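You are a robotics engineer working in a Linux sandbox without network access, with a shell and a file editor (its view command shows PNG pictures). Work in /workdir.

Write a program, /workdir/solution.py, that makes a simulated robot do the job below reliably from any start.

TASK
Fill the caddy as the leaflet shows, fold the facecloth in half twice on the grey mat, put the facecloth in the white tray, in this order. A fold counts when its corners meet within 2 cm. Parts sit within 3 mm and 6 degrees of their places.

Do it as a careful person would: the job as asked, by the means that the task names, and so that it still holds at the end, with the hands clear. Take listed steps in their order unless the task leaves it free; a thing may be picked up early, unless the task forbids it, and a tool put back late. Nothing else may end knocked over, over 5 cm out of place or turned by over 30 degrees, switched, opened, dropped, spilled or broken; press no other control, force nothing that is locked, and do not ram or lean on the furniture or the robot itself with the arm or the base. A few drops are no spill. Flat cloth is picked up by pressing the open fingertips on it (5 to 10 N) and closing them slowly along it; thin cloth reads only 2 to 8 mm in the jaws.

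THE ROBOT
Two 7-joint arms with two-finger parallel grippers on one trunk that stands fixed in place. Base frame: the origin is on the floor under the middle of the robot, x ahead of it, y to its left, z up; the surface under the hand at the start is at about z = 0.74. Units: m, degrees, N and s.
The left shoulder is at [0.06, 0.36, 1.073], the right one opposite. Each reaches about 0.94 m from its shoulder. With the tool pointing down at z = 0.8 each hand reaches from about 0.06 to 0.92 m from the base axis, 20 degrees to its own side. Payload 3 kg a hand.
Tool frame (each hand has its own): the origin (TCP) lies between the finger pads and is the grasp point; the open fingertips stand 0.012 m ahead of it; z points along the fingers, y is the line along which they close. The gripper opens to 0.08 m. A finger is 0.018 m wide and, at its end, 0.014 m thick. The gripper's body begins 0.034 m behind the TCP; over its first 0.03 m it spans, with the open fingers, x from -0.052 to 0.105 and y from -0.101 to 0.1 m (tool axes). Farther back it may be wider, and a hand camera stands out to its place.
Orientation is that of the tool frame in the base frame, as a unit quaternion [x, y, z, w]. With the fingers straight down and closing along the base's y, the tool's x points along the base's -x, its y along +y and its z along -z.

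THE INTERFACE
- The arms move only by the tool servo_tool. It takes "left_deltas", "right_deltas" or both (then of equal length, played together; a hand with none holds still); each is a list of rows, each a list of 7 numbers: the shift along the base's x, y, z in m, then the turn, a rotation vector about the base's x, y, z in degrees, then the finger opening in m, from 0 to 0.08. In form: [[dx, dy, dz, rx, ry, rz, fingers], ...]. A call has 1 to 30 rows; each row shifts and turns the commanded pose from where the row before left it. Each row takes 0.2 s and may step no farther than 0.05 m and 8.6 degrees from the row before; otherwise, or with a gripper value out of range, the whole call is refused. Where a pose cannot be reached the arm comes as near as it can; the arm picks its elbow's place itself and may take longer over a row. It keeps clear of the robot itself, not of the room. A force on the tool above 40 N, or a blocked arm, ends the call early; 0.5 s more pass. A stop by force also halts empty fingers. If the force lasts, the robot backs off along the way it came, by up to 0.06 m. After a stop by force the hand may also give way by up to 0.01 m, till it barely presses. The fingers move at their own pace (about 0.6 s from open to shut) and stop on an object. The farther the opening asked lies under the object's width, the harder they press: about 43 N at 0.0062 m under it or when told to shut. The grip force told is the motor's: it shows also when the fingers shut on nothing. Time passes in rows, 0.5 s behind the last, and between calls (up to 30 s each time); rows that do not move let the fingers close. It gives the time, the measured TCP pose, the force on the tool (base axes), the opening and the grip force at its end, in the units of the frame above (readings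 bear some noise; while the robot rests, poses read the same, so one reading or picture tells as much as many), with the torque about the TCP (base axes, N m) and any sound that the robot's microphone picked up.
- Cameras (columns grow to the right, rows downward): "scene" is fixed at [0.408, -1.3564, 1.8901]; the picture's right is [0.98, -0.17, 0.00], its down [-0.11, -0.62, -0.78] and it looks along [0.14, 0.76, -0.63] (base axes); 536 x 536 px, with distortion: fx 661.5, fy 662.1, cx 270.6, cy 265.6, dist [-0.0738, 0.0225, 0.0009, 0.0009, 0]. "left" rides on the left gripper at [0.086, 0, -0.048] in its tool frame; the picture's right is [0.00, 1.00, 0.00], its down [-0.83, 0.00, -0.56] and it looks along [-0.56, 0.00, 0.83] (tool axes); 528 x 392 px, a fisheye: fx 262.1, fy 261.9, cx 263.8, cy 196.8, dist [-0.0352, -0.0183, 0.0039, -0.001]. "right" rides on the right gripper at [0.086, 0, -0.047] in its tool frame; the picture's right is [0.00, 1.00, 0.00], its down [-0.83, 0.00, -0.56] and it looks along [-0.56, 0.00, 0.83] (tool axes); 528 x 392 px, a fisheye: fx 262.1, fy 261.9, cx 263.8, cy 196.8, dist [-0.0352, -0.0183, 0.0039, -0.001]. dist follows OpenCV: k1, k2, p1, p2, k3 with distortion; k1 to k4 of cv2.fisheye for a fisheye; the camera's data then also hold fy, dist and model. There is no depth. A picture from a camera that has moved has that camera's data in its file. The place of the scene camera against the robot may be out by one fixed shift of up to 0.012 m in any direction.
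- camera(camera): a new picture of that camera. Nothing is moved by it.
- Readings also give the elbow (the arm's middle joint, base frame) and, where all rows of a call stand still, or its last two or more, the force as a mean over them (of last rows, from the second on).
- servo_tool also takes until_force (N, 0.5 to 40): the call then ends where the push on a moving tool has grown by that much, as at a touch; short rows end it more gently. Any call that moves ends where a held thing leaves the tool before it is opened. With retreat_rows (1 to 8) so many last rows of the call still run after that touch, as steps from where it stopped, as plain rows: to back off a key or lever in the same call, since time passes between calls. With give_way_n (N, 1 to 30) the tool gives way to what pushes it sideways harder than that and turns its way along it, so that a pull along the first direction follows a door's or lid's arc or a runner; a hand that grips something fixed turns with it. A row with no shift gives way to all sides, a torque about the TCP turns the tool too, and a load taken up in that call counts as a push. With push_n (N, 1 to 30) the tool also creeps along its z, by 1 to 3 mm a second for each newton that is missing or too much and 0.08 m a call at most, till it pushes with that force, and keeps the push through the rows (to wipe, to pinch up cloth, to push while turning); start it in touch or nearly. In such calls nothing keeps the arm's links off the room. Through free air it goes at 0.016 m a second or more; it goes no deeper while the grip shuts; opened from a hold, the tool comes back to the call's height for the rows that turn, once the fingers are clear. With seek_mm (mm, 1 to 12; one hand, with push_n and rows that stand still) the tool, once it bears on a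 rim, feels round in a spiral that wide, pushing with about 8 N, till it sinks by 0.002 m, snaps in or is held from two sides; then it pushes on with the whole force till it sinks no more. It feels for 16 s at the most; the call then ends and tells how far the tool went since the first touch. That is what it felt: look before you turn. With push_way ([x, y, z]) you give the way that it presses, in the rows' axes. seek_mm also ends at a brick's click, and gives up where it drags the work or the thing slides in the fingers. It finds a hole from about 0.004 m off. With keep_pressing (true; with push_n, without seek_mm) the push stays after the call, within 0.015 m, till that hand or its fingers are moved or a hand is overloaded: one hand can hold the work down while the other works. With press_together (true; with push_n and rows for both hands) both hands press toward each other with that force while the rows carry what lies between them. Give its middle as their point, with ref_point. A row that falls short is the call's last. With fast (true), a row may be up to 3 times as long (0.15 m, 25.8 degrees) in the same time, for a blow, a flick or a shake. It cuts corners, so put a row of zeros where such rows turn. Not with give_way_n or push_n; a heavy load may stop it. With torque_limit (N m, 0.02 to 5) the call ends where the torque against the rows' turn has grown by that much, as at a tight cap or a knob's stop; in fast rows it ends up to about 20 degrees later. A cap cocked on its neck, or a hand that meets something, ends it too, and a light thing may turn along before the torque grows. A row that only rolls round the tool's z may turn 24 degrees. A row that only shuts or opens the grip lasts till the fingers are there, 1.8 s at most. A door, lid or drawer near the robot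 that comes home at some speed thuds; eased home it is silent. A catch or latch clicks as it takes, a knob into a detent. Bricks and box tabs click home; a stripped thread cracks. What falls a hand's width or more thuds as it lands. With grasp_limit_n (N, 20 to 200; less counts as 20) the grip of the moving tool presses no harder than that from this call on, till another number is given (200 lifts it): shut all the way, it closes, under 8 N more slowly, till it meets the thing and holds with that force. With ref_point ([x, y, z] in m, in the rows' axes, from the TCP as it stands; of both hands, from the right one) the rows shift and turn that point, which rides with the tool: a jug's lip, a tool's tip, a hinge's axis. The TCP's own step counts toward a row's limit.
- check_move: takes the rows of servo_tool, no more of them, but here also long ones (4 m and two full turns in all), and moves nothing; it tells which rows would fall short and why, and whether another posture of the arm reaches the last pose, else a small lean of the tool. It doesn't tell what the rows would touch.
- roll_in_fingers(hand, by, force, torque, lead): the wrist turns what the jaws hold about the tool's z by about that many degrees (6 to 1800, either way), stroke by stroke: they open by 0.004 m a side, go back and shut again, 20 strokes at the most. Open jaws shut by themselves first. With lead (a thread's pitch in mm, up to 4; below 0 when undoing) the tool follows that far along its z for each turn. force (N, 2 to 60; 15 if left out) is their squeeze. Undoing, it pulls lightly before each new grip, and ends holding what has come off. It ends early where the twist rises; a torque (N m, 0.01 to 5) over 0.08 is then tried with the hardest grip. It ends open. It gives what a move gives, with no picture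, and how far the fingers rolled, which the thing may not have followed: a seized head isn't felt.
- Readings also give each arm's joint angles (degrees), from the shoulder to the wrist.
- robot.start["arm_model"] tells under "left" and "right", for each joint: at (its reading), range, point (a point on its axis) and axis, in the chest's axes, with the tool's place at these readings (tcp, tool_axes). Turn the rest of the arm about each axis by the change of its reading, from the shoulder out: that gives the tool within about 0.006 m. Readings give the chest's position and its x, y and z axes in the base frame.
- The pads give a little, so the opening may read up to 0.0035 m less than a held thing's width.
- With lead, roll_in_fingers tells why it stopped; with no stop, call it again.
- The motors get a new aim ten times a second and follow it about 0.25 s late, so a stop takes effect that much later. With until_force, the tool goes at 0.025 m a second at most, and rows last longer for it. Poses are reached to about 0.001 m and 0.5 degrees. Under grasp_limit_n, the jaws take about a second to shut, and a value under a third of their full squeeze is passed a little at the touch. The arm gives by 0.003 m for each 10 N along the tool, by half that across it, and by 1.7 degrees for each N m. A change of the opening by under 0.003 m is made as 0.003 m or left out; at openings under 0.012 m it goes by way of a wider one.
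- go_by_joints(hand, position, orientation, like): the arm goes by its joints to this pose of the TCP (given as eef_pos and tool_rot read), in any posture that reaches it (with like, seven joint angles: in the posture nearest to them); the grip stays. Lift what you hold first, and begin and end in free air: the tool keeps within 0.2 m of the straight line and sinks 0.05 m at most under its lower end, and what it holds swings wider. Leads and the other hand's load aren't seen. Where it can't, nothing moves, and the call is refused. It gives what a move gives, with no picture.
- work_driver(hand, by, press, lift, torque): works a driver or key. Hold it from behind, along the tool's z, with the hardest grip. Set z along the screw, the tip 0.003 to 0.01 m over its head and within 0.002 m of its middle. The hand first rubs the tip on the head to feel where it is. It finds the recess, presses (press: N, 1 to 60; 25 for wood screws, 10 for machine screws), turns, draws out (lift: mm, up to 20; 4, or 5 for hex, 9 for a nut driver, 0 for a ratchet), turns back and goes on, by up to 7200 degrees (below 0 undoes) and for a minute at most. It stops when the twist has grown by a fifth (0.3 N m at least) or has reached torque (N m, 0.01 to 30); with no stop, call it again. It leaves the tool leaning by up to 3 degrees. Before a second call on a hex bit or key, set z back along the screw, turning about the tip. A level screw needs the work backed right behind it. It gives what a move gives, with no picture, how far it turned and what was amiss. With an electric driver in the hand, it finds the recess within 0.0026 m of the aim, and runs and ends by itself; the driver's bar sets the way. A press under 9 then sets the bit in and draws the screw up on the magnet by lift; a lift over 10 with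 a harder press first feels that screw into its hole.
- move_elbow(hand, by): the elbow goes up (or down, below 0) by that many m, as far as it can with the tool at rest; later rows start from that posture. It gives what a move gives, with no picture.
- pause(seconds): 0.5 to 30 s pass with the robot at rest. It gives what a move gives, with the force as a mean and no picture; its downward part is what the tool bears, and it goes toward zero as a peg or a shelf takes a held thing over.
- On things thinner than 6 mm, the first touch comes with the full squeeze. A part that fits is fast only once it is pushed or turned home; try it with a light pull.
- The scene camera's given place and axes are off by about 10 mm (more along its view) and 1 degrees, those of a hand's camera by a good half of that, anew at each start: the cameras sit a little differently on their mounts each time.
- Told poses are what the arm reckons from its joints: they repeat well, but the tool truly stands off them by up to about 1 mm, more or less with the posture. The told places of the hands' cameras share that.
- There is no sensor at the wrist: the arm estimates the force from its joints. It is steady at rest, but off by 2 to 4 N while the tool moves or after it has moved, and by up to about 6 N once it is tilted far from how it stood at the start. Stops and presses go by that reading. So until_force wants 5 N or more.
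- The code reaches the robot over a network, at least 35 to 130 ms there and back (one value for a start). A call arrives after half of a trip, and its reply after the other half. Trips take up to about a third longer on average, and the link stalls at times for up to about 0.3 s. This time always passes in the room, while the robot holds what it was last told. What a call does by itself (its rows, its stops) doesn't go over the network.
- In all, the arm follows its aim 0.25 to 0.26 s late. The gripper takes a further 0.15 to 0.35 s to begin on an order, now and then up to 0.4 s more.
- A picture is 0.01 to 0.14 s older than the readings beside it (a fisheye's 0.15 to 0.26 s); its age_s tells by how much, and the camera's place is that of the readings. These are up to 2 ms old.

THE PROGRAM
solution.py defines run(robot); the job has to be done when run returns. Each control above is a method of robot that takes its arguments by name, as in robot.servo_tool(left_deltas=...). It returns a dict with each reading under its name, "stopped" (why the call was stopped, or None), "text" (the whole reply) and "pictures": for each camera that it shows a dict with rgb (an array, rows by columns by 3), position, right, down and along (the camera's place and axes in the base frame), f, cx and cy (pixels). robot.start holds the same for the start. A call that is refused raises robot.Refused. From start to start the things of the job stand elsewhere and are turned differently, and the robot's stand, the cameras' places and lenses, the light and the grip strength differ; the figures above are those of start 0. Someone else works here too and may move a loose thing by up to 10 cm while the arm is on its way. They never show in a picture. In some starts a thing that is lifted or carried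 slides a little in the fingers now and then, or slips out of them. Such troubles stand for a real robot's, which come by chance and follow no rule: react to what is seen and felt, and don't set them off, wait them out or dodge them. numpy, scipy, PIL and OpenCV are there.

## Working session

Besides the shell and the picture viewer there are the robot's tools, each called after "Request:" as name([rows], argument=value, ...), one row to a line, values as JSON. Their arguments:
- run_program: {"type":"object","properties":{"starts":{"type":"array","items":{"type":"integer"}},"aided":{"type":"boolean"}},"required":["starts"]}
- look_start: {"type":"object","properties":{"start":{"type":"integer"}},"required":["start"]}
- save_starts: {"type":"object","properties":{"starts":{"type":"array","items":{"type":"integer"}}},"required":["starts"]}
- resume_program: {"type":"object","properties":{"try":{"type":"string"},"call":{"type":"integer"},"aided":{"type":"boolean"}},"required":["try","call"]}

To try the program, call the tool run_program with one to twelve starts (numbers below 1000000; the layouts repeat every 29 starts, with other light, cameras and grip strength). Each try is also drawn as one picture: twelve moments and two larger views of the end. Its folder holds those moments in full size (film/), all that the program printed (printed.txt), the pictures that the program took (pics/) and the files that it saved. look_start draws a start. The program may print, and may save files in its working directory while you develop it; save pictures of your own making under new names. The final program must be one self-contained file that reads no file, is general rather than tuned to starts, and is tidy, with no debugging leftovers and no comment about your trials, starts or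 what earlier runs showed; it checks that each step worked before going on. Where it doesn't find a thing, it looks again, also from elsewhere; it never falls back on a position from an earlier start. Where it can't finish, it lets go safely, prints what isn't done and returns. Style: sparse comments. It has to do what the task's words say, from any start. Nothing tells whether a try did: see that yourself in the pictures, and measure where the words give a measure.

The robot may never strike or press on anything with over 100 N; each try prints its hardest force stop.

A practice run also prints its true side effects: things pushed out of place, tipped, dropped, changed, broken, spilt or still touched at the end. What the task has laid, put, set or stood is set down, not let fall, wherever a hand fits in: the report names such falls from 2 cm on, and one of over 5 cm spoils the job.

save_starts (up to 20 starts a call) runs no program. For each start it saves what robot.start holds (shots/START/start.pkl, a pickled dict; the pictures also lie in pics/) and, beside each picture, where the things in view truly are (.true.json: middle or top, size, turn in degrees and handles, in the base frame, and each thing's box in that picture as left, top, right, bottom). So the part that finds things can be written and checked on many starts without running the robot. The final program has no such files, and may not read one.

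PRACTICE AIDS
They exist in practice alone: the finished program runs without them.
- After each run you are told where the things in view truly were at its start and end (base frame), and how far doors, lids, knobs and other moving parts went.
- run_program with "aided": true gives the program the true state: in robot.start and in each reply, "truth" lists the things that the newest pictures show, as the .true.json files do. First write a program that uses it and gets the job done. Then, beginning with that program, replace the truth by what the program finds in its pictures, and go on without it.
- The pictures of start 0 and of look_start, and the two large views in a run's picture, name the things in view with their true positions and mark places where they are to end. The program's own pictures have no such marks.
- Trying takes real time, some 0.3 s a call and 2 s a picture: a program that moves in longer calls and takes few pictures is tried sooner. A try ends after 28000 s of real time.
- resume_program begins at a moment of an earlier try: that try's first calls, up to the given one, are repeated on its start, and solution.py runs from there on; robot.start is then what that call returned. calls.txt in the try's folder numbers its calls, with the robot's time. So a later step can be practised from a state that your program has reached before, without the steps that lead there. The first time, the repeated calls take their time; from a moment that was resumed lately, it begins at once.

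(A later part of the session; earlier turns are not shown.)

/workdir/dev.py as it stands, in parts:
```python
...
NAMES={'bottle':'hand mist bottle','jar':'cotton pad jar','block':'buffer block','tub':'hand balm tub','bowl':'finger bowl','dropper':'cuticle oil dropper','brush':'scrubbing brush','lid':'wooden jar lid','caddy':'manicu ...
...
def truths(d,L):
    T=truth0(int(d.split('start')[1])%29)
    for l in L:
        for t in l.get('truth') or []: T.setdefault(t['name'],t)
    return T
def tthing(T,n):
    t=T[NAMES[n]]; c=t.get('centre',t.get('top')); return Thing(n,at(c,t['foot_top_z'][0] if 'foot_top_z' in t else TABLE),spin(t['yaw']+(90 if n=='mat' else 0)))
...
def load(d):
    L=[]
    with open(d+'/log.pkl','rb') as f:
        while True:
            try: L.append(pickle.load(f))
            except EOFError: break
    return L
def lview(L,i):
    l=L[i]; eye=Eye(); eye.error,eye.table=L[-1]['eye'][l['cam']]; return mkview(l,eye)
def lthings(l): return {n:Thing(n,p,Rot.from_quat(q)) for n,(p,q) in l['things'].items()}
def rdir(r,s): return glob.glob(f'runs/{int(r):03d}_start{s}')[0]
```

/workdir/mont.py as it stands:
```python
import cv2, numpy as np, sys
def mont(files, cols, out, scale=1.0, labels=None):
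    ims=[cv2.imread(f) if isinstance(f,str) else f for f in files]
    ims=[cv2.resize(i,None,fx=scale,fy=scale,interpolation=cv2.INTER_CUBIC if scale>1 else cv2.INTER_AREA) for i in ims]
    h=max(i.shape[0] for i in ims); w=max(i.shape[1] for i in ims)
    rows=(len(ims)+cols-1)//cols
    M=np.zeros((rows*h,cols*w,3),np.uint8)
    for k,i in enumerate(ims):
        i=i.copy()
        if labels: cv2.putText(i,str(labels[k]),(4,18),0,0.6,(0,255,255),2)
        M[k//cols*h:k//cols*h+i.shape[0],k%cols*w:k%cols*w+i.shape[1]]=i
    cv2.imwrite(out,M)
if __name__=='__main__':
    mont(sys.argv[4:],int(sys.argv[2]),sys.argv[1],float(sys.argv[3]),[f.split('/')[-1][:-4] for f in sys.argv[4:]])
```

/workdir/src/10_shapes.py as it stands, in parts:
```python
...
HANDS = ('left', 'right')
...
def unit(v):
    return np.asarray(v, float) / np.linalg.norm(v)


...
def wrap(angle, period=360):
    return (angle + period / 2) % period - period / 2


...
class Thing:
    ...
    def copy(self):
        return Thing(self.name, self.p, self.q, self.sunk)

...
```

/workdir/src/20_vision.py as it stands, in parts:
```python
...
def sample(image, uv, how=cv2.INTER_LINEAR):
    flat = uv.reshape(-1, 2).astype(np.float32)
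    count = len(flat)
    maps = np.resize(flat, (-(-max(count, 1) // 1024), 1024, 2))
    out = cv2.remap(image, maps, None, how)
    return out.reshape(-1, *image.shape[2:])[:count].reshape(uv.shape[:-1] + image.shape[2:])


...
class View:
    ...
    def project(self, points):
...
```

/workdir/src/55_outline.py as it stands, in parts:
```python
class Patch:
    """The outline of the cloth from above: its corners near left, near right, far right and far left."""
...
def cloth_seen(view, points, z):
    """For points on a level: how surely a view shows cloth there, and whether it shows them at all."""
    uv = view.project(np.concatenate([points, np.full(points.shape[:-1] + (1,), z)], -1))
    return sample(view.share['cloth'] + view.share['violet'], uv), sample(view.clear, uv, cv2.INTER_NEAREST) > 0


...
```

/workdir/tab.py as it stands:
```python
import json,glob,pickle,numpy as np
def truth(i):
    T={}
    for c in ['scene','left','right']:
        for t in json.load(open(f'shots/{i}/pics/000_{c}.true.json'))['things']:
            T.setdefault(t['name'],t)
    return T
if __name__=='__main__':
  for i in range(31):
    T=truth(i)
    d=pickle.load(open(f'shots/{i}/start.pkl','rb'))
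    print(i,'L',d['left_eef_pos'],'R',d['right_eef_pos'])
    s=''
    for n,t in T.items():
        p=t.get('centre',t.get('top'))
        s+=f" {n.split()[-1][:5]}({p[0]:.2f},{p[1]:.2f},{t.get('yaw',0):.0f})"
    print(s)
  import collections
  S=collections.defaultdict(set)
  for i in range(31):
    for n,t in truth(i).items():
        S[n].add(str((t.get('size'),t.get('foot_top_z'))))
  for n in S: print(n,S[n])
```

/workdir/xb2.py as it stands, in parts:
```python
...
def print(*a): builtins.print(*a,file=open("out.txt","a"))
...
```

```bash
cd /workdir && cat src/40_plan.py src/50_caddy.py; ls runs | tail -8
```

```text
# Ways to hold each thing: height of the grip over its foot, width there, turn of the hand against the thing,
# and how far from its middle (m, degrees).
GRIPS = {
    'bottle': [(0.076, 0.018, 0, 0)], 'jar': [(0.042, 0.05, 0, 0)], 'block': [(0.072, 0.025, 0, 0)],
    'tub': [(0.044, 0.037, 0, 0)], 'lid': [(0.029, 0.013, 0, 0)], 'dropper': [(0.055, 0.015, 0, 0)],
    'bowl': [(0.036, 0.056, 0, 0)],
    'brush': [(0.026, 0.066, 90, -0.004), (0.026, 0.021, 0, 0.021), (0.026, 0.021, 0, -0.021)],
}
FALLEN_GRIPS = {
    'bottle': [(0.048, 0.03, 0, 0)], 'jar': [(0.032, 0.05, 0, 0)], 'block': [(0.05, 0.025, 0, 0)],
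    'tub': [(0.032, 0.037, 0, 0)], 'lid': [(0.014, 0.052, 0, 0)], 'dropper': [(0.032, 0.025, 0, 0)],
    'bowl': [(0.03, 0.054, 0, 0)], 'brush': [(0.014, 0.07, 90, 0)],
}


def hand_points(opening):
    """Points over the gripper, its camera, its fingers and the wrist, in the tool's frame."""
    half = opening / 2
    parts = [((-0.022, 0.022), (-0.102, 0.102), -0.034), ((-0.033, 0.033), (-0.04, 0.04), -0.055),
             ((-0.053, -0.02), (-0.016, 0.016), -0.038), ((0.072, 0.108), (-0.016, 0.016), -0.042),
             ((0.02, 0.072), (-0.016, 0.016), -0.05)]
    for side in (1, -1):
        parts += [((-0.011, 0.011), (side * half, side * (half + 0.015)), 0.012),
                  ((-0.011, 0.011), (side * half, side * (half + 0.027)), -0.01)]
    faces = [box_corners(*(np.linspace(a, b, int(abs(b - a) / 0.012) + 2) for a, b in (x, y)), [z]) for x, y, z in parts]
    wrist = [np.c_[heading(np.arange(0, 360, 30)).T * radius, np.full(12, z)]
             for radius, z in ((0.055, -0.09), (0.06, -0.13), (0.09, -0.17), (0.09, -0.22))]
    return np.vstack(faces + wrist)


def gap(points, things):
    """Distance from each point to the nearest of the things, below zero inside one."""
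    nearest = np.ones(points.shape[:-1])
    for thing in things:
        local = (points - thing.p) @ thing.q.as_matrix()
        for piece in thing.pieces:
            half = np.ptp(piece.rings[0, :, :2], axis=0) / 2
            if thing.period:
                outside = abs(local[..., :2] - piece.rings[0, :, :2].mean(0)) - half
                level = np.linalg.norm(outside.clip(0), axis=-1) + outside.max(-1).clip(None, 0)
            else:
                level = np.linalg.norm(local[..., :2], axis=-1) - half[0]
            above = local[..., 2] - piece.rings[1, 0, 2]
            distance = np.hypot(level.clip(0), above.clip(0)) + np.maximum(level, above).clip(None, 0)
            nearest = np.minimum(nearest, distance)
    return nearest


class Pose(NamedTuple):
    merit: float
    p: np.ndarray
    q: Rot
    room: float


def best_pose(hand, thing, grip, pitch, play, things, back):
    """The best way round for the hand to hold a thing where it is, with so much play between the fingers."""
    height, width, turn, offset = grip
    things = [other for other in things if np.linalg.norm(other.p - thing.p) < 0.2 + other.radius]
    yaws = turn + np.arange(0, 360, thing.period or 7.5)
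    q = thing.q * Rot.from_euler('z', yaws[:, None], degrees=True) * attitude(0, pitch)
    usable = (abs(q.apply([0, 1, 0])[:, 2]) < 0.35) & (q.apply(UP)[:, 2] < -0.3)
    if not usable.any():
        return Pose(-9, thing.p, q[0], -1)
    yaws, q = yaws[usable], q[usable]
    p = thing.world(height * UP + offset * np.c_[heading(yaws).T, 0 * yaws])
    p[:, 2] = np.maximum(p[:, 2], max(thing.points()[:, 2].min(), TABLE) + 0.0185)
    world = np.einsum('kij,nj->kni', q.as_matrix(), hand_points(min(width + play, 0.08))) + p[:, None]
    leaflet = (back + 0.7 * (world[..., 2] - TABLE) - world[..., 0]) * 0.8 + 0.01
    room = np.minimum(gap(world, things), np.minimum(leaflet, world[..., 2] - TABLE + 0.002)).min(1)
    camera, seen = p + q.apply([0.086, 0, -0.048]), thing.p + 0.02 * UP
    sight = gap(seen + (camera - seen)[:, None] * np.linspace(0.3, 0.9, 7)[:, None], things).min(1)
    closing = q.apply([0, 1, 0]).T
    yaws = wrap(bearing(closing) - 90 + 40 * SIDE[hand]) - 40 * SIDE[hand]
    wrist = SIDE[hand] * (yaws - bearing(thing.p - shoulder(hand)))
    spare = spare_reach(hand, p, q)
    merit = np.minimum(room, 0.008) * 3 + np.minimum(room, 0.02) + 0.2 * sight.clip(-0.01, 0.01) - 4e-5 * abs(wrist)
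    merit += 20 * np.minimum(spare - 0.002, 0) + np.minimum(spare - 0.01, 0) - (wrist > 110) - (wrist < -195)
    merit -= 0.5 * closing[2] ** 2
    best = merit.argmax()
    return Pose(merit[best], p[best], q[best], room[best])


def plan_transfer(hand, thing, goals, things, back):
    """Choose the grip and the hand's poses for taking a thing and standing it at one of the goals."""
    pitches = (0, 5, -5, 10, -10, 15, -15, 20) if thing.tilt < 3 else range(-140, 141, 10)
    plans = []
    for grip in GRIPS[thing.name] + FALLEN_GRIPS[thing.name] * int(thing.tilt > 20):
        for pitch in pitches:
            take = best_pose(hand, thing, grip, pitch, 0.024, things, back)
            for goal in goals if take.room > -0.01 or not plans else ():
                put = best_pose(hand, goal, grip, pitch, 0.012, things, back)
                plans.append((take.merit + put.merit - 4e-4 * abs(pitch) - 0.2 * abs(grip[3]), grip, take, put, goal))
    return max(plans, key=lambda plan: plan[0])[1:]


def seat_of(name, caddy):
    """The thing as it stands once it is in its place."""
    u, v, _, depth = POCKETS['jar' if name == 'lid' else name]
    foot = caddy.world(np.array([u, v, 24 - depth]) / 1000)
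    return Thing(name, foot + 0.043 * UP, caddy.q, 0.0069) if name == 'lid' else Thing(name, foot, caddy.q, depth / 1000)


ORDER = ('bottle', 'jar', 'tub', 'block', 'lid', 'brush', 'dropper', 'bowl')
# Where round the aim a part is tried, should it meet the rim of its pocket.
PROBES = [np.zeros(2)] + [radius * heading(turn) for radius, step in ((0.001, 120), (0.0015, 100))
                          for turn in np.arange(4) * step + radius * 6e4]


class Grasp:
    """A thing in the fingers of a hand."""

    def __init__(self, bench, hand, thing, grip, planned):
        self.bench, self.arms, self.hand, self.thing, self.width = bench, bench.arms, hand, thing, grip[1]
        self.arms.go(hand, opening=0, rest=4, grasp_limit_n=20 if thing.name == 'block' else 40)
        self.arms.go(hand, rest=3)
        self.opening = self.arms.opening(hand)
        p, q = self.arms.pose(hand)
        closing = q.apply([0, 1, 0])
        thing.p = thing.p + closing * ((p - planned) @ closing)
        self.note()

    def note(self):
        p, q = self.arms.pose(self.hand)
        self.offset, self.turn = q.inv().apply(self.thing.p - p), q.inv() * self.thing.q

    def holds(self):
        opening = self.arms.opening(self.hand)
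        return max(self.width - 0.012, self.opening - 0.004, 0.006) < opening < self.width + 0.005

    def move(self, waypoints, **options):
        """Move the hand; raises if the thing is lost. Gives why the move ended early, or None."""
        why = self.arms.move({self.hand: waypoints}, **options)
        p, q = self.arms.pose(self.hand)
        self.thing.p, self.thing.q = p + q.apply(self.offset), q * self.turn
        if not self.holds():
            raise Trouble(f'the {self.thing.name} slipped out')
        return why

    def measure(self, view):
        """See how far to one side of the pads the thing sits."""
        guess, axes = self.thing.copy(), spin(yaw_of(self.hand, view.tool[1]))
        fit(guess, [view], (0.001, 0, 0, 0, 0, 0), (3, 2), self.bench.others(guess.name), axes=axes)
        trace('measure', guess.name, guess.support, (guess.p - self.thing.p) * 1000)
        if guess.support > 0.6:
            self.thing.take_pose(guess)
            self.note()

    def clear_height(self, p, q):
        """The lowest height at which the hand and its load pass over everything on the way to a pose."""
        (p0, q0), others = self.arms.aim[self.hand], self.bench.others(self.thing.name)
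        load = np.vstack([hand_points(self.width), self.turn.apply(self.thing.corners[::3]) + self.offset])
        count, way = turning(self.hand, q0, q, 16)
        swept = np.vstack([turn.apply(load) + at(p0 + (p - p0) * k / count, 0) for k, turn in enumerate(way)])
        height = max(p0[2] + 0.015, p[2], TABLE + 0.025 - swept[:, 2].min())
        while gap(swept + height * UP, others).min() < 0.02 and height < 0.96:
            height += 0.01
        return height

    def carry(self, foot, q):
        """Bring the thing's foot to a point, with the hand at an attitude."""
        p, now = foot - q.apply(self.offset), self.arms.aim[self.hand][0]
        height = self.clear_height(p, q)
        trace('carry', self.thing.name, (height - p[2] + foot[2]) * 1000)
        why = self.move([(at(now, height), None, None), (at(p, height), q, None)], step=0.025)
        why = why or self.move([(p, None, None)], step=0.015, rest=2)
        if why:
            raise Trouble(why)

    def line_up(self, foot, yaw):
        thing, (aim, q), p = self.thing, self.arms.aim[self.hand], self.arms.pose(self.hand)[0]
        turn = spin(wrap(yaw - thing.yaw, thing.period) if thing.period else 0)
        self.move([(foot + turn.apply(p - thing.p) + 0.7 * (aim - p), turn * q, None)], step=0.005, rest=1)

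    def lower(self, by):
        """Go down till the thing bears on something; gives whether it does."""
        down = self.arms.aim[self.hand][0] - by * UP
        return bool(self.move([(down, None, None)], step=0.002, rest=1, until_force=7))

    def let_go(self):
        self.arms.go(self.hand, opening=self.width + 0.009, rest=4)
        self.arms.shift(self.hand, 0.055 * UP, step=0.012, rest=1)

    def set_down(self, goal, q):
        self.carry(goal.p + 0.02 * UP, q)
        self.lower(0.035)
        self.let_go()
        self.thing.p, self.thing.q = at(self.thing.p, goal.p[2]), spin(self.thing.yaw)


class Filler:
    """Puts the parts into the caddy."""

    def __init__(self, bench):
        self.bench, self.arms, self.grasp = bench, bench.arms, None

    def approach(self, hand, pose, grip, height):
        now = self.arms.aim[hand][0]
        self.arms.travel({hand: [(at(now, max(now[2], CRUISE)), None, None),
                                 (at(pose.p, CRUISE), pose.q, grip[1] + 0.024)]})
        self.arms.travel({hand: [(at(pose.p, height), None, None)]}, step=0.02, rest=2)

    def close(self, hand, thing, grip, p):
        self.grasp = Grasp(self.bench, hand, thing, grip, p)
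        if not self.grasp.holds():
            raise Trouble(f'the {thing.name} was missed')

    def take(self, hand, thing, goal):
        """Grip a standing thing; gives the hand's attitude for standing it at the goal."""
        arms, bench = self.arms, self.bench
        grip, pose, put, _ = plan_transfer(hand, thing, [goal], bench.others(thing.name), bench.back_edge())
        trace('plan', thing.name, grip, pose.room, put.room)
        planned, hover = thing.copy(), thing.p[2] + thing.height + 0.028
        self.approach(hand, pose, grip, hover)
        view = arms.look(hand)
        if not bench.is_there(thing, view) or np.linalg.norm(thing.p - planned.p) > 0.012:
            raise Trouble(f'the {thing.name} has moved')
        if bench.neighbours_moved(view, thing):
            return self.take(hand, thing, goal)
        turn = spin(wrap(thing.yaw - planned.yaw, thing.period) if thing.period else 0)
        p = thing.p + turn.apply(pose.p - planned.p)
        arms.travel({hand: [(at(p, hover), turn * pose.q, None)]})
        arms.travel({hand: [(p, None, None)]}, step=0.005, rest=1, until_force=9)
        self.close(hand, thing, grip, p)
        return put.q

    def free_spots(self, hand, thing, tilt=0):
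        """The thing as it would rest, at a tilt, at the roomiest places on the table."""
        bench = self.bench
        places = grid((bench.mat.p[0] - 0.13, -0.55), (0.8, 0.62), 0.04)
        places[:, 2] += PLY * bench.over_cloth(places)
        room = gap(places + 0.01 * UP, bench.others(thing.name)).clip(None, 0.14)
        on_hem = ~bench.over_cloth(places) & (abs(places - bench.mat.p)[:, :2] < 0.22).all(1)
        merit = room - 0.1 * np.linalg.norm(places - thing.p, axis=1) - on_hem - (places[:, 1] * SIDE[hand] < -0.05)
        merit -= 0.06 * bench.over_cloth(places)
        lean = Rot.from_euler('x', tilt, degrees=True)
        rise = -lean.apply(thing.corners)[:, 2].min() if tilt else 0
        return [Thing(thing.name, p + rise * UP, spin(yaw) * lean) for p in places[np.argsort(-merit)[:9:3]]
                for yaw in (range(0, 360, 60) if tilt else (0, 45) if thing.period else (0,))]

    def stand_up(self, hand, thing):
        """Pick up a thing that leans, lies or rests on another; stand it on the table or, failing that, lay it there."""
        bench = self.bench
        for tilt in (0, 55 if thing.name == 'lid' else 90):
            grip, pose, put, goal = plan_transfer(hand, thing, self.free_spots(hand, thing, tilt),
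                                                  bench.others(thing.name), bench.back_edge())
            trace('stand_up', thing.name, thing.middle * 1000, thing.tilt, tilt, grip, pose.room, put.room, pose.merit, put.merit, goal.p * 1000, pose.q.apply(UP), put.q.apply(UP))
            if min(pose.room, put.room) > -0.003 and min(pose.merit, put.merit) > -0.2:
                break
        else:
            raise Trouble(f'there is no room to take the {thing.name}')
        self.approach(hand, pose, grip, pose.p[2] + 0.04)
        self.arms.go(hand, pose.p, step=0.004, rest=1, until_force=7)
        self.close(hand, thing, grip, pose.p)
        self.grasp.set_down(goal, put.q)
        bench.found.discard(thing.name)

    def seat(self, thing, q):
        """Bring the held thing into its place in the caddy and let go."""
        bench, grasp = self.bench, self.grasp
        aimed = seat_of(thing.name, bench.caddy)
        depth = aimed.sunk
        grasp.carry(aimed.p + (depth + 0.018) * UP, q)
        view = self.arms.look('left')
        grasp.measure(view)
        if not bench.track_caddy([view]) or np.linalg.norm(seat_of(thing.name, bench.caddy).p - aimed.p) > 0.008:
            raise Trouble('the caddy has moved')
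        goal = seat_of(thing.name, bench.caddy)
        for attempt, offset in enumerate(PROBES):
            grasp.line_up(goal.p + (*offset, depth + (0.004 if attempt else 0.012)), goal.yaw)
            grasp.lower(thing.p[2] - goal.p[2] + 0.003)
            trace('down', thing.name, attempt, (thing.p - goal.p) * 1000, wrap(thing.yaw - goal.yaw, 90))
            if abs(thing.p[2] - goal.p[2] - depth) < 0.002 and grasp.width > 0.02 and attempt % 4 == 0:
                grasp.move([(None, None, None)], rest=1, push_n=8, seek_mm=4, push_way=[0, 0, -1])
                trace('seek', thing.name, (thing.p - goal.p) * 1000)
            rise = thing.p[2] - goal.p[2]
            if rise < max(0.002, depth - 0.005):
                if thing.name == 'jar':
                    self.draw_near()
                grasp.let_go()
                return
            if rise > depth + 0.003:
                break
            grasp.move([(self.arms.aim['left'][0] + (depth + 0.004 - rise) * UP, None, None)], step=0.004)
        raise Trouble(f'the {thing.name} does not go into its place')

    def draw_near(self):
        """Slide the caddy closer by the seated jar, if the brush's pocket is out of an upright hand's reach."""
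        bench = self.bench
        short = -spare_reach('left', seat_of('brush', bench.caddy).p + 0.026 * UP, attitude())
        if short > 0.005:
            room = gap(np.vstack([thing.points() for thing in bench.others('caddy', 'jar', *bench.seated)]),
                       [bench.caddy]).min()
            by = np.array([-min(short + 0.012, room - 0.004, 0.04), 0, 0]).clip(None, 0)
            trace('pull', short, room, by * 1000)
            self.grasp.move([(self.arms.aim['left'][0] + by, None, None)], step=0.004, rest=1)
            bench.caddy.p = bench.caddy.p + by

    def recover(self, hand, thing):
        """After trouble: stand a held thing on the table, get clear, and take nothing about it for granted."""
        grasp, bench = self.grasp, self.bench
        if grasp and grasp.holds():
            try:
                grasp.move([(self.arms.aim[hand][0] + 0.03 * UP, None, None)], step=0.01, rest=1)
                if hand == 'left':
                    bench.track_caddy([self.arms.look(hand)])
                upright = Rot.from_rotvec(np.cross(thing.q.apply(UP), UP)) * self.arms.aim[hand][1]
                grasp.set_down(self.free_spots(hand, thing)[0], upright)
            except Trouble:
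                self.arms.go(hand, at(self.arms.aim[hand][0], TABLE + 0.02), step=0.004, until_force=7)
        if self.arms.asked[hand] == 0:
            self.arms.go(hand, opening=grasp.width + 0.009, rest=4)
        bench.found.discard(thing.name)

    def work(self, hand, thing, done, step):
        """Repeat a step on a thing until it is done, finding the thing and standing it up as needed."""
        for _ in range(24):
            known = thing.name in self.bench.found
            if known and done(thing):
                return
            self.grasp = None
            try:
                if not known:
                    self.bench.find(hand, thing)
                elif thing.tilt > 1 or thing.p[2] > TABLE + PLY + 0.001:
                    self.stand_up(hand, thing)
                else:
                    step(thing)
            except Trouble as trouble:
                trace('TROUBLE', trouble)
                self.recover(hand, thing)
        raise Trouble(f'the {thing.name} could not be put in its place')

    def put_in(self, thing):
        bench = self.bench
        self.seat(thing, self.take('left', thing, seat_of(thing.name, bench.caddy)))
        views = [self.arms.look('left')]
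        thing.take_pose(seat_of(thing.name, bench.caddy))
        if not (bench.track_caddy(views) and bench.is_seated(thing, views)):
            raise Trouble(f'the {thing.name} is not seen in its place')

    def pass_on(self, thing):
        """Set a thing down on the cloth, where both hands reach."""
        x, y, _ = self.bench.mat.p
        goal = Thing(thing.name, (x - 0.05, np.clip(0, y - 0.06, y + 0.07), TABLE + PLY))
        q = self.take('right', thing, goal)
        self.grasp.set_down(goal, q)

    def fill(self):
        bench = self.bench
        for name in ORDER:
            thing = bench.things[name]
            if name == 'lid':
                bench.park('left')
                self.work('right', thing, lambda lid: spare_reach('left', lid.p + 0.03 * UP, attitude()) > 0,
                          self.pass_on)
                bench.park('right')
            self.work('left', thing, lambda part: part.sunk > 0, self.put_in)
            bench.seated.append(name)
056_start25
057_start0
058_start24
059_start0
060_start24
061_start0
061_start13
061_start4
```

```bash
cd /workdir && cat > t16.py <<'E'
from dev import *
for s in (0,4,13):
    d=rdir(61,s); L=load(d); T=truths(d,L)
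    print('==',s,[ (i,l['tag'][:8],l['cam'][0]) for i,l in enumerate(L)])
    th=lthings(L[-1])
    for n in ('mat','tray','caddy'):
        if n in th:
            t=tthing(T,n); print(n,(th[n].p-t.p)*1000,wrap(th[n].yaw-t.yaw,90),T[NAMES[n]].get('size'))
    for h in HANDS: e=L[-1]['eye'][h][0]; print(h,e[:3]*1000,np.degrees(e[3:]))
    c=[t for l in L if l['tag']=='outline' for t in l['truth'] if t['name']=='facecloth'][0]
    C=np.array(c['own_corners']); print(C*1000, c['top_z'])
    P=Patch(C[:,:2])
    for i,l in enumerate(L):
        if l['tag'] in('outline','first_fold','survey_right') :
            v=lview(L,i); out=[]
            steps=np.arange(-0.02,0.02,0.0005)
            for a, b in zip(P.corners, np.roll(P.corners, -1, axis=0)):
                outward, base = unit(b - a)[::-1] * [1, -1], np.linspace(a, b, 44)[3:-3]
                share, seen = cloth_seen(v, base[:, None] + outward * steps[:, None], 0.743)
                inside, seen = share > 0.5, seen.all(1)
                found = seen & inside[:, :4].all(1) & ~inside[:, -4:].any(1)
                e=(inside.sum(1)*0.5-20)[found]
                out.append('%5.1f..%5.1f(%2d)'%(np.median(e[:len(e)//3+1]),np.median(e[-len(e)//3:]),len(e)) if len(e)>3 else ' '*16)
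            print(i,l['tag'][:8].ljust(8),l['cam'][0],*out, v.p)
E
python3 t16.py; cat runs/061_start0/out.txt | cut -c1-200 | head -40
```

```text
== 0 [(0, 'survey_r', 'r'), (1, 'survey_r', 'r'), (2, 'survey_r', 'r'), (3, 'survey_r', 'r'), (4, 'survey_r', 'r'), (5, 'survey_l', 'l'), (6, 'survey_l', 'l'), (7, 'survey_l', 'l'), (8, 'survey_l', 'l'), (9, 'survey_l', 'l'), (10, 'survey_l', 'l'), (11, 'outline', 'r'), (12, 'first_fo', 'l'), (13, 'first_fo', 'r'), (14, 'outline', 'r'), (15, 'outline', 'r'), (16, 'outline', 'r'), (17, 'outline', 'r')]
mat [0.72 0.39 0.  ] 0.05995831797209661 [0.36, 0.34]
tray [0.51 1.52 0.  ] 0.32012430030513883 [0.194, 0.194]
caddy [-0.28 -0.08  0.  ] 0.09636019536466733 [0.235, 0.135, 0.024]
left [-4.27 -1.11 -8.1 ] [-0.22  0.27  0.34]
right [ 3.98  0.68 -5.73] [-0.54 -0.73 -0.01]
[[ 530.   54.  743.]
 [ 563. -246.  743.]
 [ 845. -221.  743.]
 [ 813.   78.  744.]] 0.745
0 survey_r r  -9.0.. -6.5(38)  -0.5..  2.0(38)   4.0..  6.5(38)  -3.0.. -0.5(38) [ 0.51 -0.22  1.07]
1 survey_r r  -9.5.. -6.0(38)   0.0..  1.5(38)   4.0..  6.0(38)   1.0.. -0.5(16) [ 0.64 -0.41  1.03]
2 survey_r r  -9.0.. -6.5(38)   1.0..  4.0(38)   3.0..  6.5(38)  -4.5.. -2.5(38) [0.57 0.06 1.05]
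3 survey_r r  -8.5.. -3.5(20)   0.5..  3.5(38)   3.5..  6.0(33)  -3.2.. -0.5(27) [ 0.55 -0.12  0.96]
4 survey_r r  -9.5.. -6.0(38)  -1.0..  1.5(38)   4.5..  6.5(38)  -0.5..  1.0(20) [ 0.61 -0.29  0.96]
11 outline  r  -9.5.. -6.5(38)   0.0..  2.5(38)   4.0..  6.5(38)  -4.0.. -2.0(38) [ 0.54 -0.06  1.05]
12 first_fo l  -0.8.. -7.0(11)                    7.5..  4.0(14)  -4.5.. -2.0(38) [ 0.7  -0.05  0.87]
13 first_fo r  -5.5..  0.0(10)   0.5..  3.5(38)   3.5..  5.8(12)                  [ 0.71 -0.13  0.87]
14 outline  r   3.5.. 15.2(17) -12.0.. -2.2(11)                                   [ 0.52 -0.05  0.98]
15 outline  r   0.2.. 16.0( 4) -18.0.. -9.0(14)                                   [ 0.52 -0.12  0.98]
16 outline  r  -2.8.. 17.0( 4) -18.0..-14.0( 8)                                   [ 0.56 -0.21  0.98]
17 outline  r                  -14.5.. -1.5(14)                                   [ 0.57 -0.04  0.98]
== 4 [(0, 'survey_r', 'r'), (1, 'survey_r', 'r'), (2, 'survey_r', 'r'), (3, 'survey_r', 'r'), (4, 'survey_r', 'r'), (5, 'survey_l', 'l'), (6, 'survey_l', 'l'), (7, 'survey_l', 'l'), (8, 'survey_l', 'l'), (9, 'survey_l', 'l'), (10, 'survey_l', 'l'), (11, 'outline', 'r'), (12, 'first_fo', 'l'), (13, 'first_fo', 'r'), (14, 'outline', 'r'), (15, 'outline', 'r'), (16, 'outline', 'r'), (17, 'outline', 'r')]
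mat [ 0.27 -1.68  0.  ] -0.03460781830482773 [0.36, 0.34]
tray [-5.53 -2.97  0.  ] 0.2095931265277784 [0.194, 0.194]
caddy [ 0.06 -0.74  0.  ] -0.3618520996666206 [0.235, 0.135, 0.024]
left [ 0.76 10.68 -6.56] [-0.22  0.25 -0.01]
right [-1.53 -0.33  9.42] [-0.36 -0.35  0.27]
[[ 572.   60.  743.]
 [ 594. -240.  743.]
 [ 878. -225.  743.]
 [ 856.   75.  744.]] 0.745
0 survey_r r  -8.0.. -5.5(38)   2.5..  4.5(38)   3.5..  5.5(38)  -5.0.. -3.0(38) [ 0.52 -0.22  1.06]
1 survey_r r -10.0.. -5.8(35)   2.5..  3.5(38)   1.5..  4.5(38)  -4.5.. -1.5(30) [ 0.65 -0.4   1.02]
2 survey_r r  -9.0.. -6.0(38)   3.0..  7.5(38)   2.5..  5.0(38)  -6.5.. -4.0(38) [0.57 0.05 1.04]
3 survey_r r  -8.5.. -2.5(13)   2.5..  5.5(38)   3.5..  5.5(38)  -4.0.. -3.5(20) [ 0.61 -0.12  0.95]
4 survey_r r  -8.5.. -5.5(38)   1.5..  4.0(38)   2.0..  4.5(38)  -4.8.. -2.2(23) [ 0.67 -0.29  0.95]
11 outline  r  -9.0.. -6.5(38)   2.0..  5.5(38)   2.5..  5.0(38)  -6.5.. -3.5(38) [ 0.6  -0.06  1.04]
12 first_fo l  -3.0.. -9.2(11)                    6.5..  4.0(13)  -4.5.. -2.5(38) [ 0.73 -0.04  0.88]
13 first_fo r  -5.0.. -0.5( 7)   1.0..  4.0(38)   1.8..  1.5( 9)                  [ 0.74 -0.14  0.86]
14 outline  r  -1.5..  9.5(37)  -4.0.. -4.8(17)                   15.5.. 11.5(20) [ 0.57 -0.05  0.97]
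15 outline  r   7.0.. 12.5(22)  -9.0.. -4.2(16)                                   [ 0.57 -0.13  0.97]
16 outline  r   6.8.. 14.8(22) -11.5.. -7.0(14)                                   [ 0.62 -0.21  0.97]
17 outline  r   7.2.. 15.0(22)  -6.2..  2.2(16)                                   [ 0.62 -0.05  0.97]
== 13 [(0, 'survey_r', 'r'), (1, 'survey_r', 'r'), (2, 'survey_r', 'r'), (3, 'survey_r', 'r'), (4, 'survey_r', 'r'), (5, 'survey_l', 'l'), (6, 'survey_l', 'l'), (7, 'survey_l', 'l'), (8, 'survey_l', 'l'), (9, 'survey_l', 'l'), (10, 'survey_l', 'l'), (11, 'outline', 'r'), (12, 'first_fo', 'l'), (13, 'first_fo', 'r')]
mat [-0.01 -0.88  0.  ] -0.12615818862831674 [0.36, 0.34]
tray [-1.03 -0.9   0.  ] 0.35840049444755095 [0.194, 0.194]
caddy [-0.46 -0.05  0.  ] 0.06972135225873899 [0.235, 0.135, 0.024]
left [-5.75  5.3  -7.87] [ 0.14  0.26 -0.3 ]
right [-0.69 -3.33  5.64] [-0.25  0.03 -0.11]
[[ 559.   37.  743.]
 [ 584. -257.  766.]
 [ 859. -252.  743.]
 [ 842.   48.  744.]] 0.775
0 survey_r r  -6.0.. -1.5(38)  -7.0..  5.0(38)   3.5..  5.5(38)  -4.5.. -1.5(38) [ 0.51 -0.22  1.06]
1 survey_r r  -7.5.. -1.5(38) -13.8..  2.5(21)   2.5..  4.5(38)  -3.2..  0.0(29) [ 0.64 -0.41  1.02]
2 survey_r r  -6.5.. -1.5(38)  18.0..  5.5(14)   3.5..  5.0(38)  -6.0.. -3.5(38) [0.57 0.05 1.04]
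3 survey_r r  -6.2..  0.0(27)   9.5..  8.0(38)   3.5..  6.0(38)  -5.0.. -2.0(35) [ 0.56 -0.12  0.95]
4 survey_r r  -7.5.. -2.0(38) -13.5..  3.5(33)   3.0..  5.5(38)  -3.5..  0.5(32) [ 0.63 -0.29  0.95]
11 outline  r  -7.0.. -1.5(38)   7.5..  7.5(38)   2.5..  5.5(38)  -5.5.. -2.5(38) [ 0.54 -0.06  1.04]
12 first_fo l  -0.5.. -6.0(11)                    7.5..  3.5(14)  -4.0.. -2.0(38) [ 0.72 -0.07  0.88]
13 first_fo r  -0.5..  8.0( 8)  15.0..  4.8(29)   2.5..  3.0(10)                  [ 0.72 -0.16  0.86]
1.4   pic 0 call 2 survey_right 
5.0   pic 1 call 4 survey_right 
9.7   pic 2 call 6 survey_right 
12.4   pic 3 call 8 survey_right 
16.5   pic 4 call 10 survey_right 
16.5 VAR 1 {'sy': -0.015, 'bite': 0.036, 'short': 0.018, 'ddx': 0.001, 'dx': 0.035, 'tl': 15, 'zend': 0.774, 'grip': (0.042, -0.018), 'drag': (1, 0), 'L': 0.12, 'f': 12, 'w': 0.07}
27.3   pic 5 call 13 survey_left 
30.6   pic 6 call 15 survey_left 
33.9   pic 7 call 17 survey_left 
37.0   pic 8 call 19 survey_left 
40.4   pic 9 call 21 survey_left 
43.8   pic 10 call 23 survey_left 
57.7   pic 11 call 26 outline 
57.7 outline 0 [[ 542.1   54. ]
 [ 568.2 -245.8]
 [ 849.5 -226.5]
 [ 823.1   75.2]] [281.9 301.9] 4.562
57.7 ## flat [[530, 54], [563, -246], [845, -221], [813, 78]] rel [[-33, 300], [282, 25], [250, 324]] max 418 top 0.745 1.0
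65.5   pic 12 call 29 first_fold 
65.5   pic 13 call 30 first_fold 
65.5 near [[ 535.9   53. ]
 [ 566.7 -246.9]
 [ 849.2 -226.9]
 [ 818.    74.3]] [283.  302.1] 5.069
69.8   call 33 pinch l [0.6823, 0.0445, 0.7556] F[-0.9, 1.1, 8.6] op0.0551 g0.0 r [0.7129, -0.2164, 0.7567] F[-1.2, -1.4, 8.8] op0.0551 g0.2 
73.6   call 34 pinch l [0.683, 0.0436, 0.7556] F[-1.9, -0.1, 8.6] op0.0043 g42.6 r [0.714, -0.2162, 0.7565] F[0.4, 0.9, 8.6] op0.0043 g43.3 
78.1 holds [0.004, 0.004]
95.2   pic 14 call 43 outline 
95.2 outline 1 [[ 530.    72. ]
 [ 525.9 -228.1]
 [ 669.8 -231.6]
 [ 672.4   84.6]] [143.2 308.2] 0.153
95.2 ## one [[664, 86], [671, -215], [646, -231], [667, 68]] rel [[-7, 301], [-25, -16], [-4, 283]] max 318 top 0.76 0.54
104.7 holds [0.0029]
115.8   pic 15 call 53 outline 
118.9   pic 16 call 55 outline 
123.6   pic 17 call 57 outline 
123.6 Traceback (most recent call last):
  File "solution.py", line 1362, in run
    try: _run(_Spy(robot))
```

```bash
cd /workdir && cat > t17.py <<'E'
from dev import *
def rect(v,c,z,R=0.2,res=0.0007):
    s=np.arange(-R,R,res); Y,X=np.meshgrid(-s,-s)
    P=np.stack([X+c[0],Y+c[1],0*X+z],-1)
    im=sample(v.rgb,v.project(P),cv2.INTER_CUBIC).clip(0,255).astype(np.uint8)[...,::-1].copy()
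    return im,lambda p:(int(round((R-(p[1]-c[1]))/res)),int(round((R-(p[0]-c[0]))/res)))
if __name__=='__main__':
  ims=[]
  for s,i in ((0,11),(4,11)):
    d=rdir(61,s); L=load(d)
    c=[t for t in L[i]['truth'] if t['name']=='facecloth'][0]; C=np.array(c['own_corners'])
    im,f=rect(lview(L,i),C.mean(0),0.743)
    cv2.polylines(im,[np.array([f(p) for p in C])],True,(0,0,255),1)
    ims.append(im)
  cv2.imwrite('v/m.png',np.hstack(ims)); print(c)
E
python3 t17.py
```

```text
{'name': 'facecloth', 'centre': [0.73, -0.085, 0.743], 'corners': [[0.856, 0.075, 0.744], [0.572, 0.06, 0.743], [0.594, -0.24, 0.743], [0.878, -0.225, 0.743]], 'top_z': 0.745, 'own_corners': [[0.572, 0.06, 0.743], [0.594, -0.24, 0.743], [0.878, -0.225, 0.743], [0.856, 0.075, 0.744]], 'lies_open': 1.0}
```

View /workdir/v/m.png

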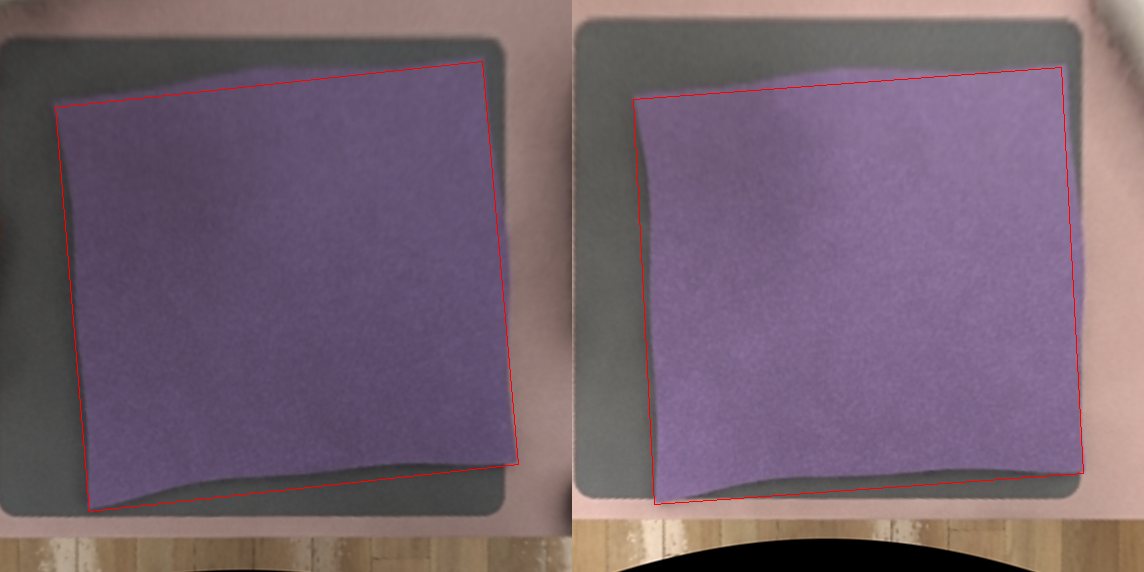

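```bash
cd /workdir && for f in x1 x2 x3 x4 x6 x7 x8 x9 x10; do echo "== $f: $(grep -E '^def ' $f.py | cut -c5-60 | tr '\n' ' ')"; done; cat x7.py x8.py | cut -c1-260 | head -90
```

```text
== x1: run(robot): 
== x2: tilt(q,d,a): lay(r,END,Q,d,L,tl,zend,k=1.15,tag='',extra=0.0): fold1m(r,w=0.055,ins=0.018,tl=15,bias={'left':0.003,'rig strip(r): fold2m(r,w,dx,dy,extra,tl=15,f=9): fold2e(r,w,dx,short,ins=0.008,H=0.10): carry(r,turn,w=0.078): 
== x3: fold2u(r,h,w,dx,ins,f,k=1.1,Hh=0.135): run(robot): 
== x4: amax(z,floor=0.762): lay3(r,END,Q,d,L,pre,zend,k=1.15,tag='',fin=15): fold1p(r,pre,bias=(0.003,0.006),w=0.055,ins=0.018): hang2(r,w,dx,dy,pre,f=9): flip2(r,w,dx,ins,past,sweep=0.08,zs=0.778,H=0.10,zend=0. 
== x6: hang5(r,w,dx,dy,extra=0.0,k=1.1,L=0.185,tl=15,f=9,zend=0 
== x7: land(r,END,Q,d,Lh,tl,zend,drag=0.09,k=1.05,tag='',hang=F edge(r,END,Q,Lh,tl,zend,tag=''): release(r,hs,d,op=0.04): grab1(r,w,bl,br,ins=0.018): grab2(r,w,dx,dy,f=9): f1(r,sy=-0.02,bias=(0.003,0.006),w=0.055): flipv(r,w,dx,beta,ins=0.014,short=0.008,zend=0.783,H=0.1 scoop(r,a,s,press,dx=0.01,out=0.006,a2=None,tag='2'): flip5(r,sc,short=0.02,tl=20,zend=0.778,H=0.10,op=0.035): flip6(r,sc,short=0.02,tl=20,zend=0.778,H=0.10,op=0.035,d pat(r,pts,f=12,tag='top2p'): carry(r,w=0.07,f=10,off=(0,0),turn=0): 
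== x8: rot2(v,a): a=np.radians(a); return np.array([v[0]*np.cos scoop4(r,E,o,s,a,zin,out=0.006,yaw=None,tag='3',h='right carry2(r,kind,s,a,zin,yaw=None,turn=0,k=1.15,op=0.045,tl square(r,ys,z=0.744,xs=(-0.015,),tag='top2s'): scoop5(r,E,o,s,D,bmax,out=0.02,press=0.004,yaw=None,tag= probe(r,kind,s,D,bmax,**k): unscoop(r,d,yaw,a0,a1,ztip,w,h='right'): flip7(r,sc,short,pin,tl=20,zend=0.778,H=0.10,op=0.035,dd carry3(r,fy,s,pin,turn=0,k=1.15): rollc(r,z,dy,x0,v,yaw=-90,op=0.0): side(r,tag): relay(r,dy,v,H=0.08,s=0.034): side2(r,tag): iron(r,dy,x0,v,f): band(r,dy,v,lap=0.005,z=0.7425): 
== x9: run(robot): 
== x10: watch(r,p,yaw=-90): scoopc(r,E,o,s,D,bmax,out,press,yaw,h='right',see=None): carry4(r,s,D,bmax,out,press,dx=0.0,k=1.1,see='scene',dz= rel(r): omega(r,P,yaw,w,f,n=10,h='right'): unomega(r,w,f,h='right'): trial(r,w,f,dx,dy,yaw,extra=0.004): pairs(r): shove(r,by,z=0.0075,dx=-0.035,op=0.03): shovex(r,to,z=0.0065,dy=0.035,op=0.03): iron2(r,dy,x0,v,f,op=0): trial2(r,w,f,dx,dy,yaw,extra=0.004,fr=10,n=10): cframe(r): trial3(r,w,f,px,py,yaw,d,L,extra=0.004,fr=10,k=1.1): 
def land(r,END,Q,d,Lh,tl,zend,drag=0.09,k=1.05,tag='',hang=False):
    hs=list(END); z1=0.742+Lh-0.02; run=(z1-zend)*k
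    pts=[(run+drag,z1+0.04,0),(run,z1,0)]+[(run*(1-t),z1+(zend-z1)*t,tl*t) for t in (.25,.5,.75,1)]
    W=lambda h,p:(at(END[h]-d*p[0],p[1]),tilt(Q[h],d,p[2]),0)
    if r.move({h:[(at(r.cmd[h][0],max(r.cmd[h][0][2],z1+0.04)),Q[h],0),W(h,pts[0])] for h in hs},step=0.025,rest=4): return
    if hang: r.pic(hs[-1],tag[0]+'hang')
    if r.move({h:[W(h,p) for p in pts[1:]] for h in hs},step=0.014,rest=1): return
    r.pic(hs[-1],tag)
def edge(r,END,Q,Lh,tl,zend,tag=''):
    hs=list(END); d=np.array([1.,0]); x0=r.T['grey mat']['top'][0]-0.225; z1=0.742+Lh+0.02
    if r.move({h:[(at(r.cmd[h][0],max(r.cmd[h][0][2],z1)),None,0),([x0,END[h][1],z1],Q[h],0)] for h in hs},step=0.025,rest=4): return
    if r.move({h:[([x0,END[h][1],0.785],None,0),([x0+0.06,END[h][1],0.785],None,0),(at(END[h],zend),tilt(Q[h],d,tl),0)] for h in hs},step=0.016,rest=1): return
    r.pic(hs[-1],tag)
def release(r,hs,d,op=0.04):
    r.move({h:[(None,None,op)] for h in hs},rest=2)
    r.move({h:[(r.cmd[h][0]+at(d*0.02,0.06),None,None)] for h in hs},step=0.015)
def grab1(r,w,bl,br,ins=0.018):
    far,near,ex,ey,yaw=quad(r)
    P={h:(far[h]+near[h])/2-SIDE[h]*ey*ins+ex*b for h,b in zip(HANDS,(bl,br))}
    r.move({h:[(at(P[h],0.9),ori(yaw+90*SIDE[h]),w)] for h in P})
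    pinch(r,P,{h:ori(yaw+90*SIDE[h]) for h in P},w,{h:[0,0] for h in P},n=10)
    r.move({h:[(at(P[h]-SIDE[h]*ey*0.003,0.90),None,0)] for h in P},step=0.012)
    return np.linalg.norm(P['left']-P['right'])/2-0.003
def grab2(r,w,dx,dy,f=9):
    ce,ex,ey,yaw,half=strip(r); h='right'; P={h:ce+ex*dx+ey*dy}
    pinch(r,P,{h:ori(yaw)},w,{h:[0,0]},f=f,z=0.771,n=10)
    r.move({h:[(at(P[h],0.96),None,0)]},step=0.012)
def f1(r,sy=-0.02,bias=(0.003,0.006),w=0.055):
    m=np.array(r.T['grey mat']['top'][:2]); half=grab1(r,w,*bias)
    lay(r,{h:m+[-0.09,SIDE[h]*half+sy] for h in HANDS},{h:ori(90*SIDE[h]) for h in HANDS},np.array([-1.,0]),0.142-w/2,15,0.772)
def flipv(r,w,dx,beta,ins=0.014,short=0.008,zend=0.783,H=0.10,alpha=0):
    ce,ex,ey,yaw,half=strip(r); h='right'; G=ce+ex*dx+ey*(half-ins); q=ori(yaw-90)
    pinch(r,{h:G},{h:tilt(q,ey,alpha)},w,{h:[0,0]},f=9,z=0.770); r.pic(h,'2pinched')
    E=ce+ex*dx-ey*(half-ins-short)
    def way(t): return at(G+(E-G)*(1-np.cos(np.radians(t)))/2,0.762+(zend-0.762)*t/180+H*np.sin(np.radians(t))),tilt(q,-ey,-alpha+(alpha+beta)*np.clip((t-10)/130,0,1)),0
    r.move({h:[way(t) for t in (5,15,30,45,60,75,90)]},step=0.02,rest=1); r.pic(h,'2hang')
    r.move({h:[way(t) for t in (105,120,135,150,162,172,180)]},step=0.02,rest=2); r.pic(h,'2down'); r.pic('scene','2down')
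    r.go(h,op=0.07,rest=3); r.pic(h,'2open'); r.go(h,r.cmd[h][0]+at(-ey*0.04,0.04),step=0.015); top(r,'top2')
def scoop(r,a,s,press,dx=0.01,out=0.006,a2=None,tag='2'):
    ce,ex,ey,yaw,half=strip(r); h='right'; c=corners(r); a2=a if a2 is None else a2
    edge=max((c[0]-ce)@ey,(c[3]-ce)@ey)+0.0025; w=s+out
    def way(op,dz):
        b=a+(a2-a)*(1-op/w); sn,cs=np.sin(np.radians(b)),np.cos(np.radians(b)); o=max(op,0.008)
        return at(ce+ex*dx+ey*(edge-s+o/2*cs+0.012*sn),0.7405+0.012*cs+(o/2+0.014)*sn+dz),tilt(ori(yaw),ey,b),op
    r.move({h:[way(w,0.09),way(w,0.02)]}); r.move({h:[way(w,-press)]},step=0.006,rest=2); r.pic(h,tag+'touch')
    p=r.cmd[h]=way(w,-press)[:2]
    ops=list(np.arange(w-0.004,0.011,-0.004))+[0]
    r.move({h:[(None,None,ops[0])]+[(*way(o,-press)[:2],n) for o,n in zip(ops,ops[1:]+[0])]},rest=3); r.go(h,op=0); r.pic(h,tag+'pinched')
    r.sync(h); return ce,ex,ey,yaw,half
def flip5(r,sc,short=0.02,tl=20,zend=0.778,H=0.10,op=0.035):
    h='right'; ce,ex,ey,yaw,half=scoop(r,*sc); G=r.cmd[h][0][:2]; c=corners(r)
    E=G-ey*((G-(c[1]+c[2])/2)@ey-short); a=sc[0]
    def way(t): return at(G+(E-G)*(1-np.cos(np.radians(t)))/2,0.758+(zend-0.758)*t/180+H*np.sin(np.radians(t))),tilt(ori(yaw),ey,a-(a+tl)*np.clip((t-10)/130,0,1)),0
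    r.move({h:[way(t) for t in (5,15,30,45,60,75,90)]},step=0.02,rest=1); r.pic(h,'2hang')
    r.move({h:[way(t) for t in (105,120,135,150,162,172,180)]},step=0.02,rest=2); r.pic(h,'2down')
    r.go(h,op=op,rest=3); r.pic(h,'2open'); r.go(h,r.cmd[h][0]+at(-ey*0.04,0.04),step=0.012); top(r,'top2')
def flip6(r,sc,short=0.02,tl=20,zend=0.778,H=0.10,op=0.035,ddx=0.004):
    h='right'
    for k in range(3):
        ce,ex,ey,yaw,half=scoop(r,*sc); G=r.cmd[h][0][:2]; c=corners(r)
        E=G-ey*((G-(c[1]+c[2])/2)@ey-short)+ex*ddx; a=sc[0]
        def way(t): return at(G+(E-G)*(1-np.cos(np.radians(t)))/2,0.758+(zend-0.758)*t/180+H*np.sin(np.radians(t))),tilt(ori(yaw),ey,a-(a+tl)*np.clip((t-10)/130,0,1)),0
        r.move({h:[way(t) for t in (5,15,30)]},step=0.02,rest=1)
        if r.st['right_opening']>0.003: break
        print('EMPTY'); r.go(h,op=0.05); top(r,'top1b')
    r.move({h:[way(t) for t in (45,60,75,90,105,120,135,150,162,172,180)]},step=0.02,rest=2); r.pic(h,'2down')
    r.go(h,op=op,rest=3); r.go(h,r.cmd[h][0]+at(-ey*0.04,0.04),step=0.012); top(r,'top2')
def pat(r,pts,f=12,tag='top2p'):
    h='right'; c=corners(r); o=(c[1]+c[2])/2
    for p in pts:
        P=o+p; r.move({h:[(at(P,0.82),ori(-90),0.03),(at(P,0.785),None,None)]})
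        r.move({h:[(None,None,None)]*10},push_n=f,push_way=[0,0,-1]); r.go(h,at(P,0.82))
    top(r,tag)
def carry(r,w=0.07,f=10,off=(0,0),turn=0):
    h='right'; ce=np.array(r.T['facecloth']['centre'][:2])+off; t=r.T['white tray']; tc=np.array(t['centre'][:2])
    pinch(r,{h:ce},{h:ori(turn)},w,{h:[0,0]},f=f,z=0.778,n=10); z=r.cmd[h][0][2]
    if r.go(h,at(ce,0.90),step=0.012,rest=2): return
    r.pic(h,'3hang'); ty=(t['yaw']+45)%90-45; p=tc+Rot.from_euler('z',ty,degrees=True).apply([*off,0])[:2]
    L=lean(h,at(p,0.77),ty+turn)
    if r.go(h,at(p,0.90),ori(ty+turn,L),step=0.02): return
    r.move({h:[(at(p,0.86),None,None),(at(p,z+0.010),None,None)]},step=0.01,rest=2)
    r.move({h:[(None,None,0)]*4},push_n=f,push_way=[0,0,-1])
    r.move({h:[(None,None,o) for o in np.linspace(0.025,0.08,10)]+[(None,None,0.08)]*3},push_n=f,push_way=[0,0,-1])
    r.go(h,at(p,0.85),step=0.015); r.go(h,at(tc-[0.06,0],0.93),ori(0),op=0.08,rest=2); r.pic(h,'top3'); print('VAR3 trayyaw',round(ty),'lean',L)
def rot2(v,a): a=np.radians(a); return np.array([v[0]*np.cos(a)-v[1]*np.sin(a),v[0]*np.sin(a)+v[1]*np.cos(a)])
def scoop4(r,E,o,s,a,zin,out=0.006,yaw=None,tag='3',h='right',zout=None):
    """E edge point, o outward unit; zin commanded height of inner fingertip"""
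    if yaw is None: yaw=(np.degrees(np.arctan2(o[1],o[0]))-90+90)%180-90
    w=s+out; sn,cs=np.sin(np.radians(a)),np.cos(np.radians(a))
    def way(op,dz):
```

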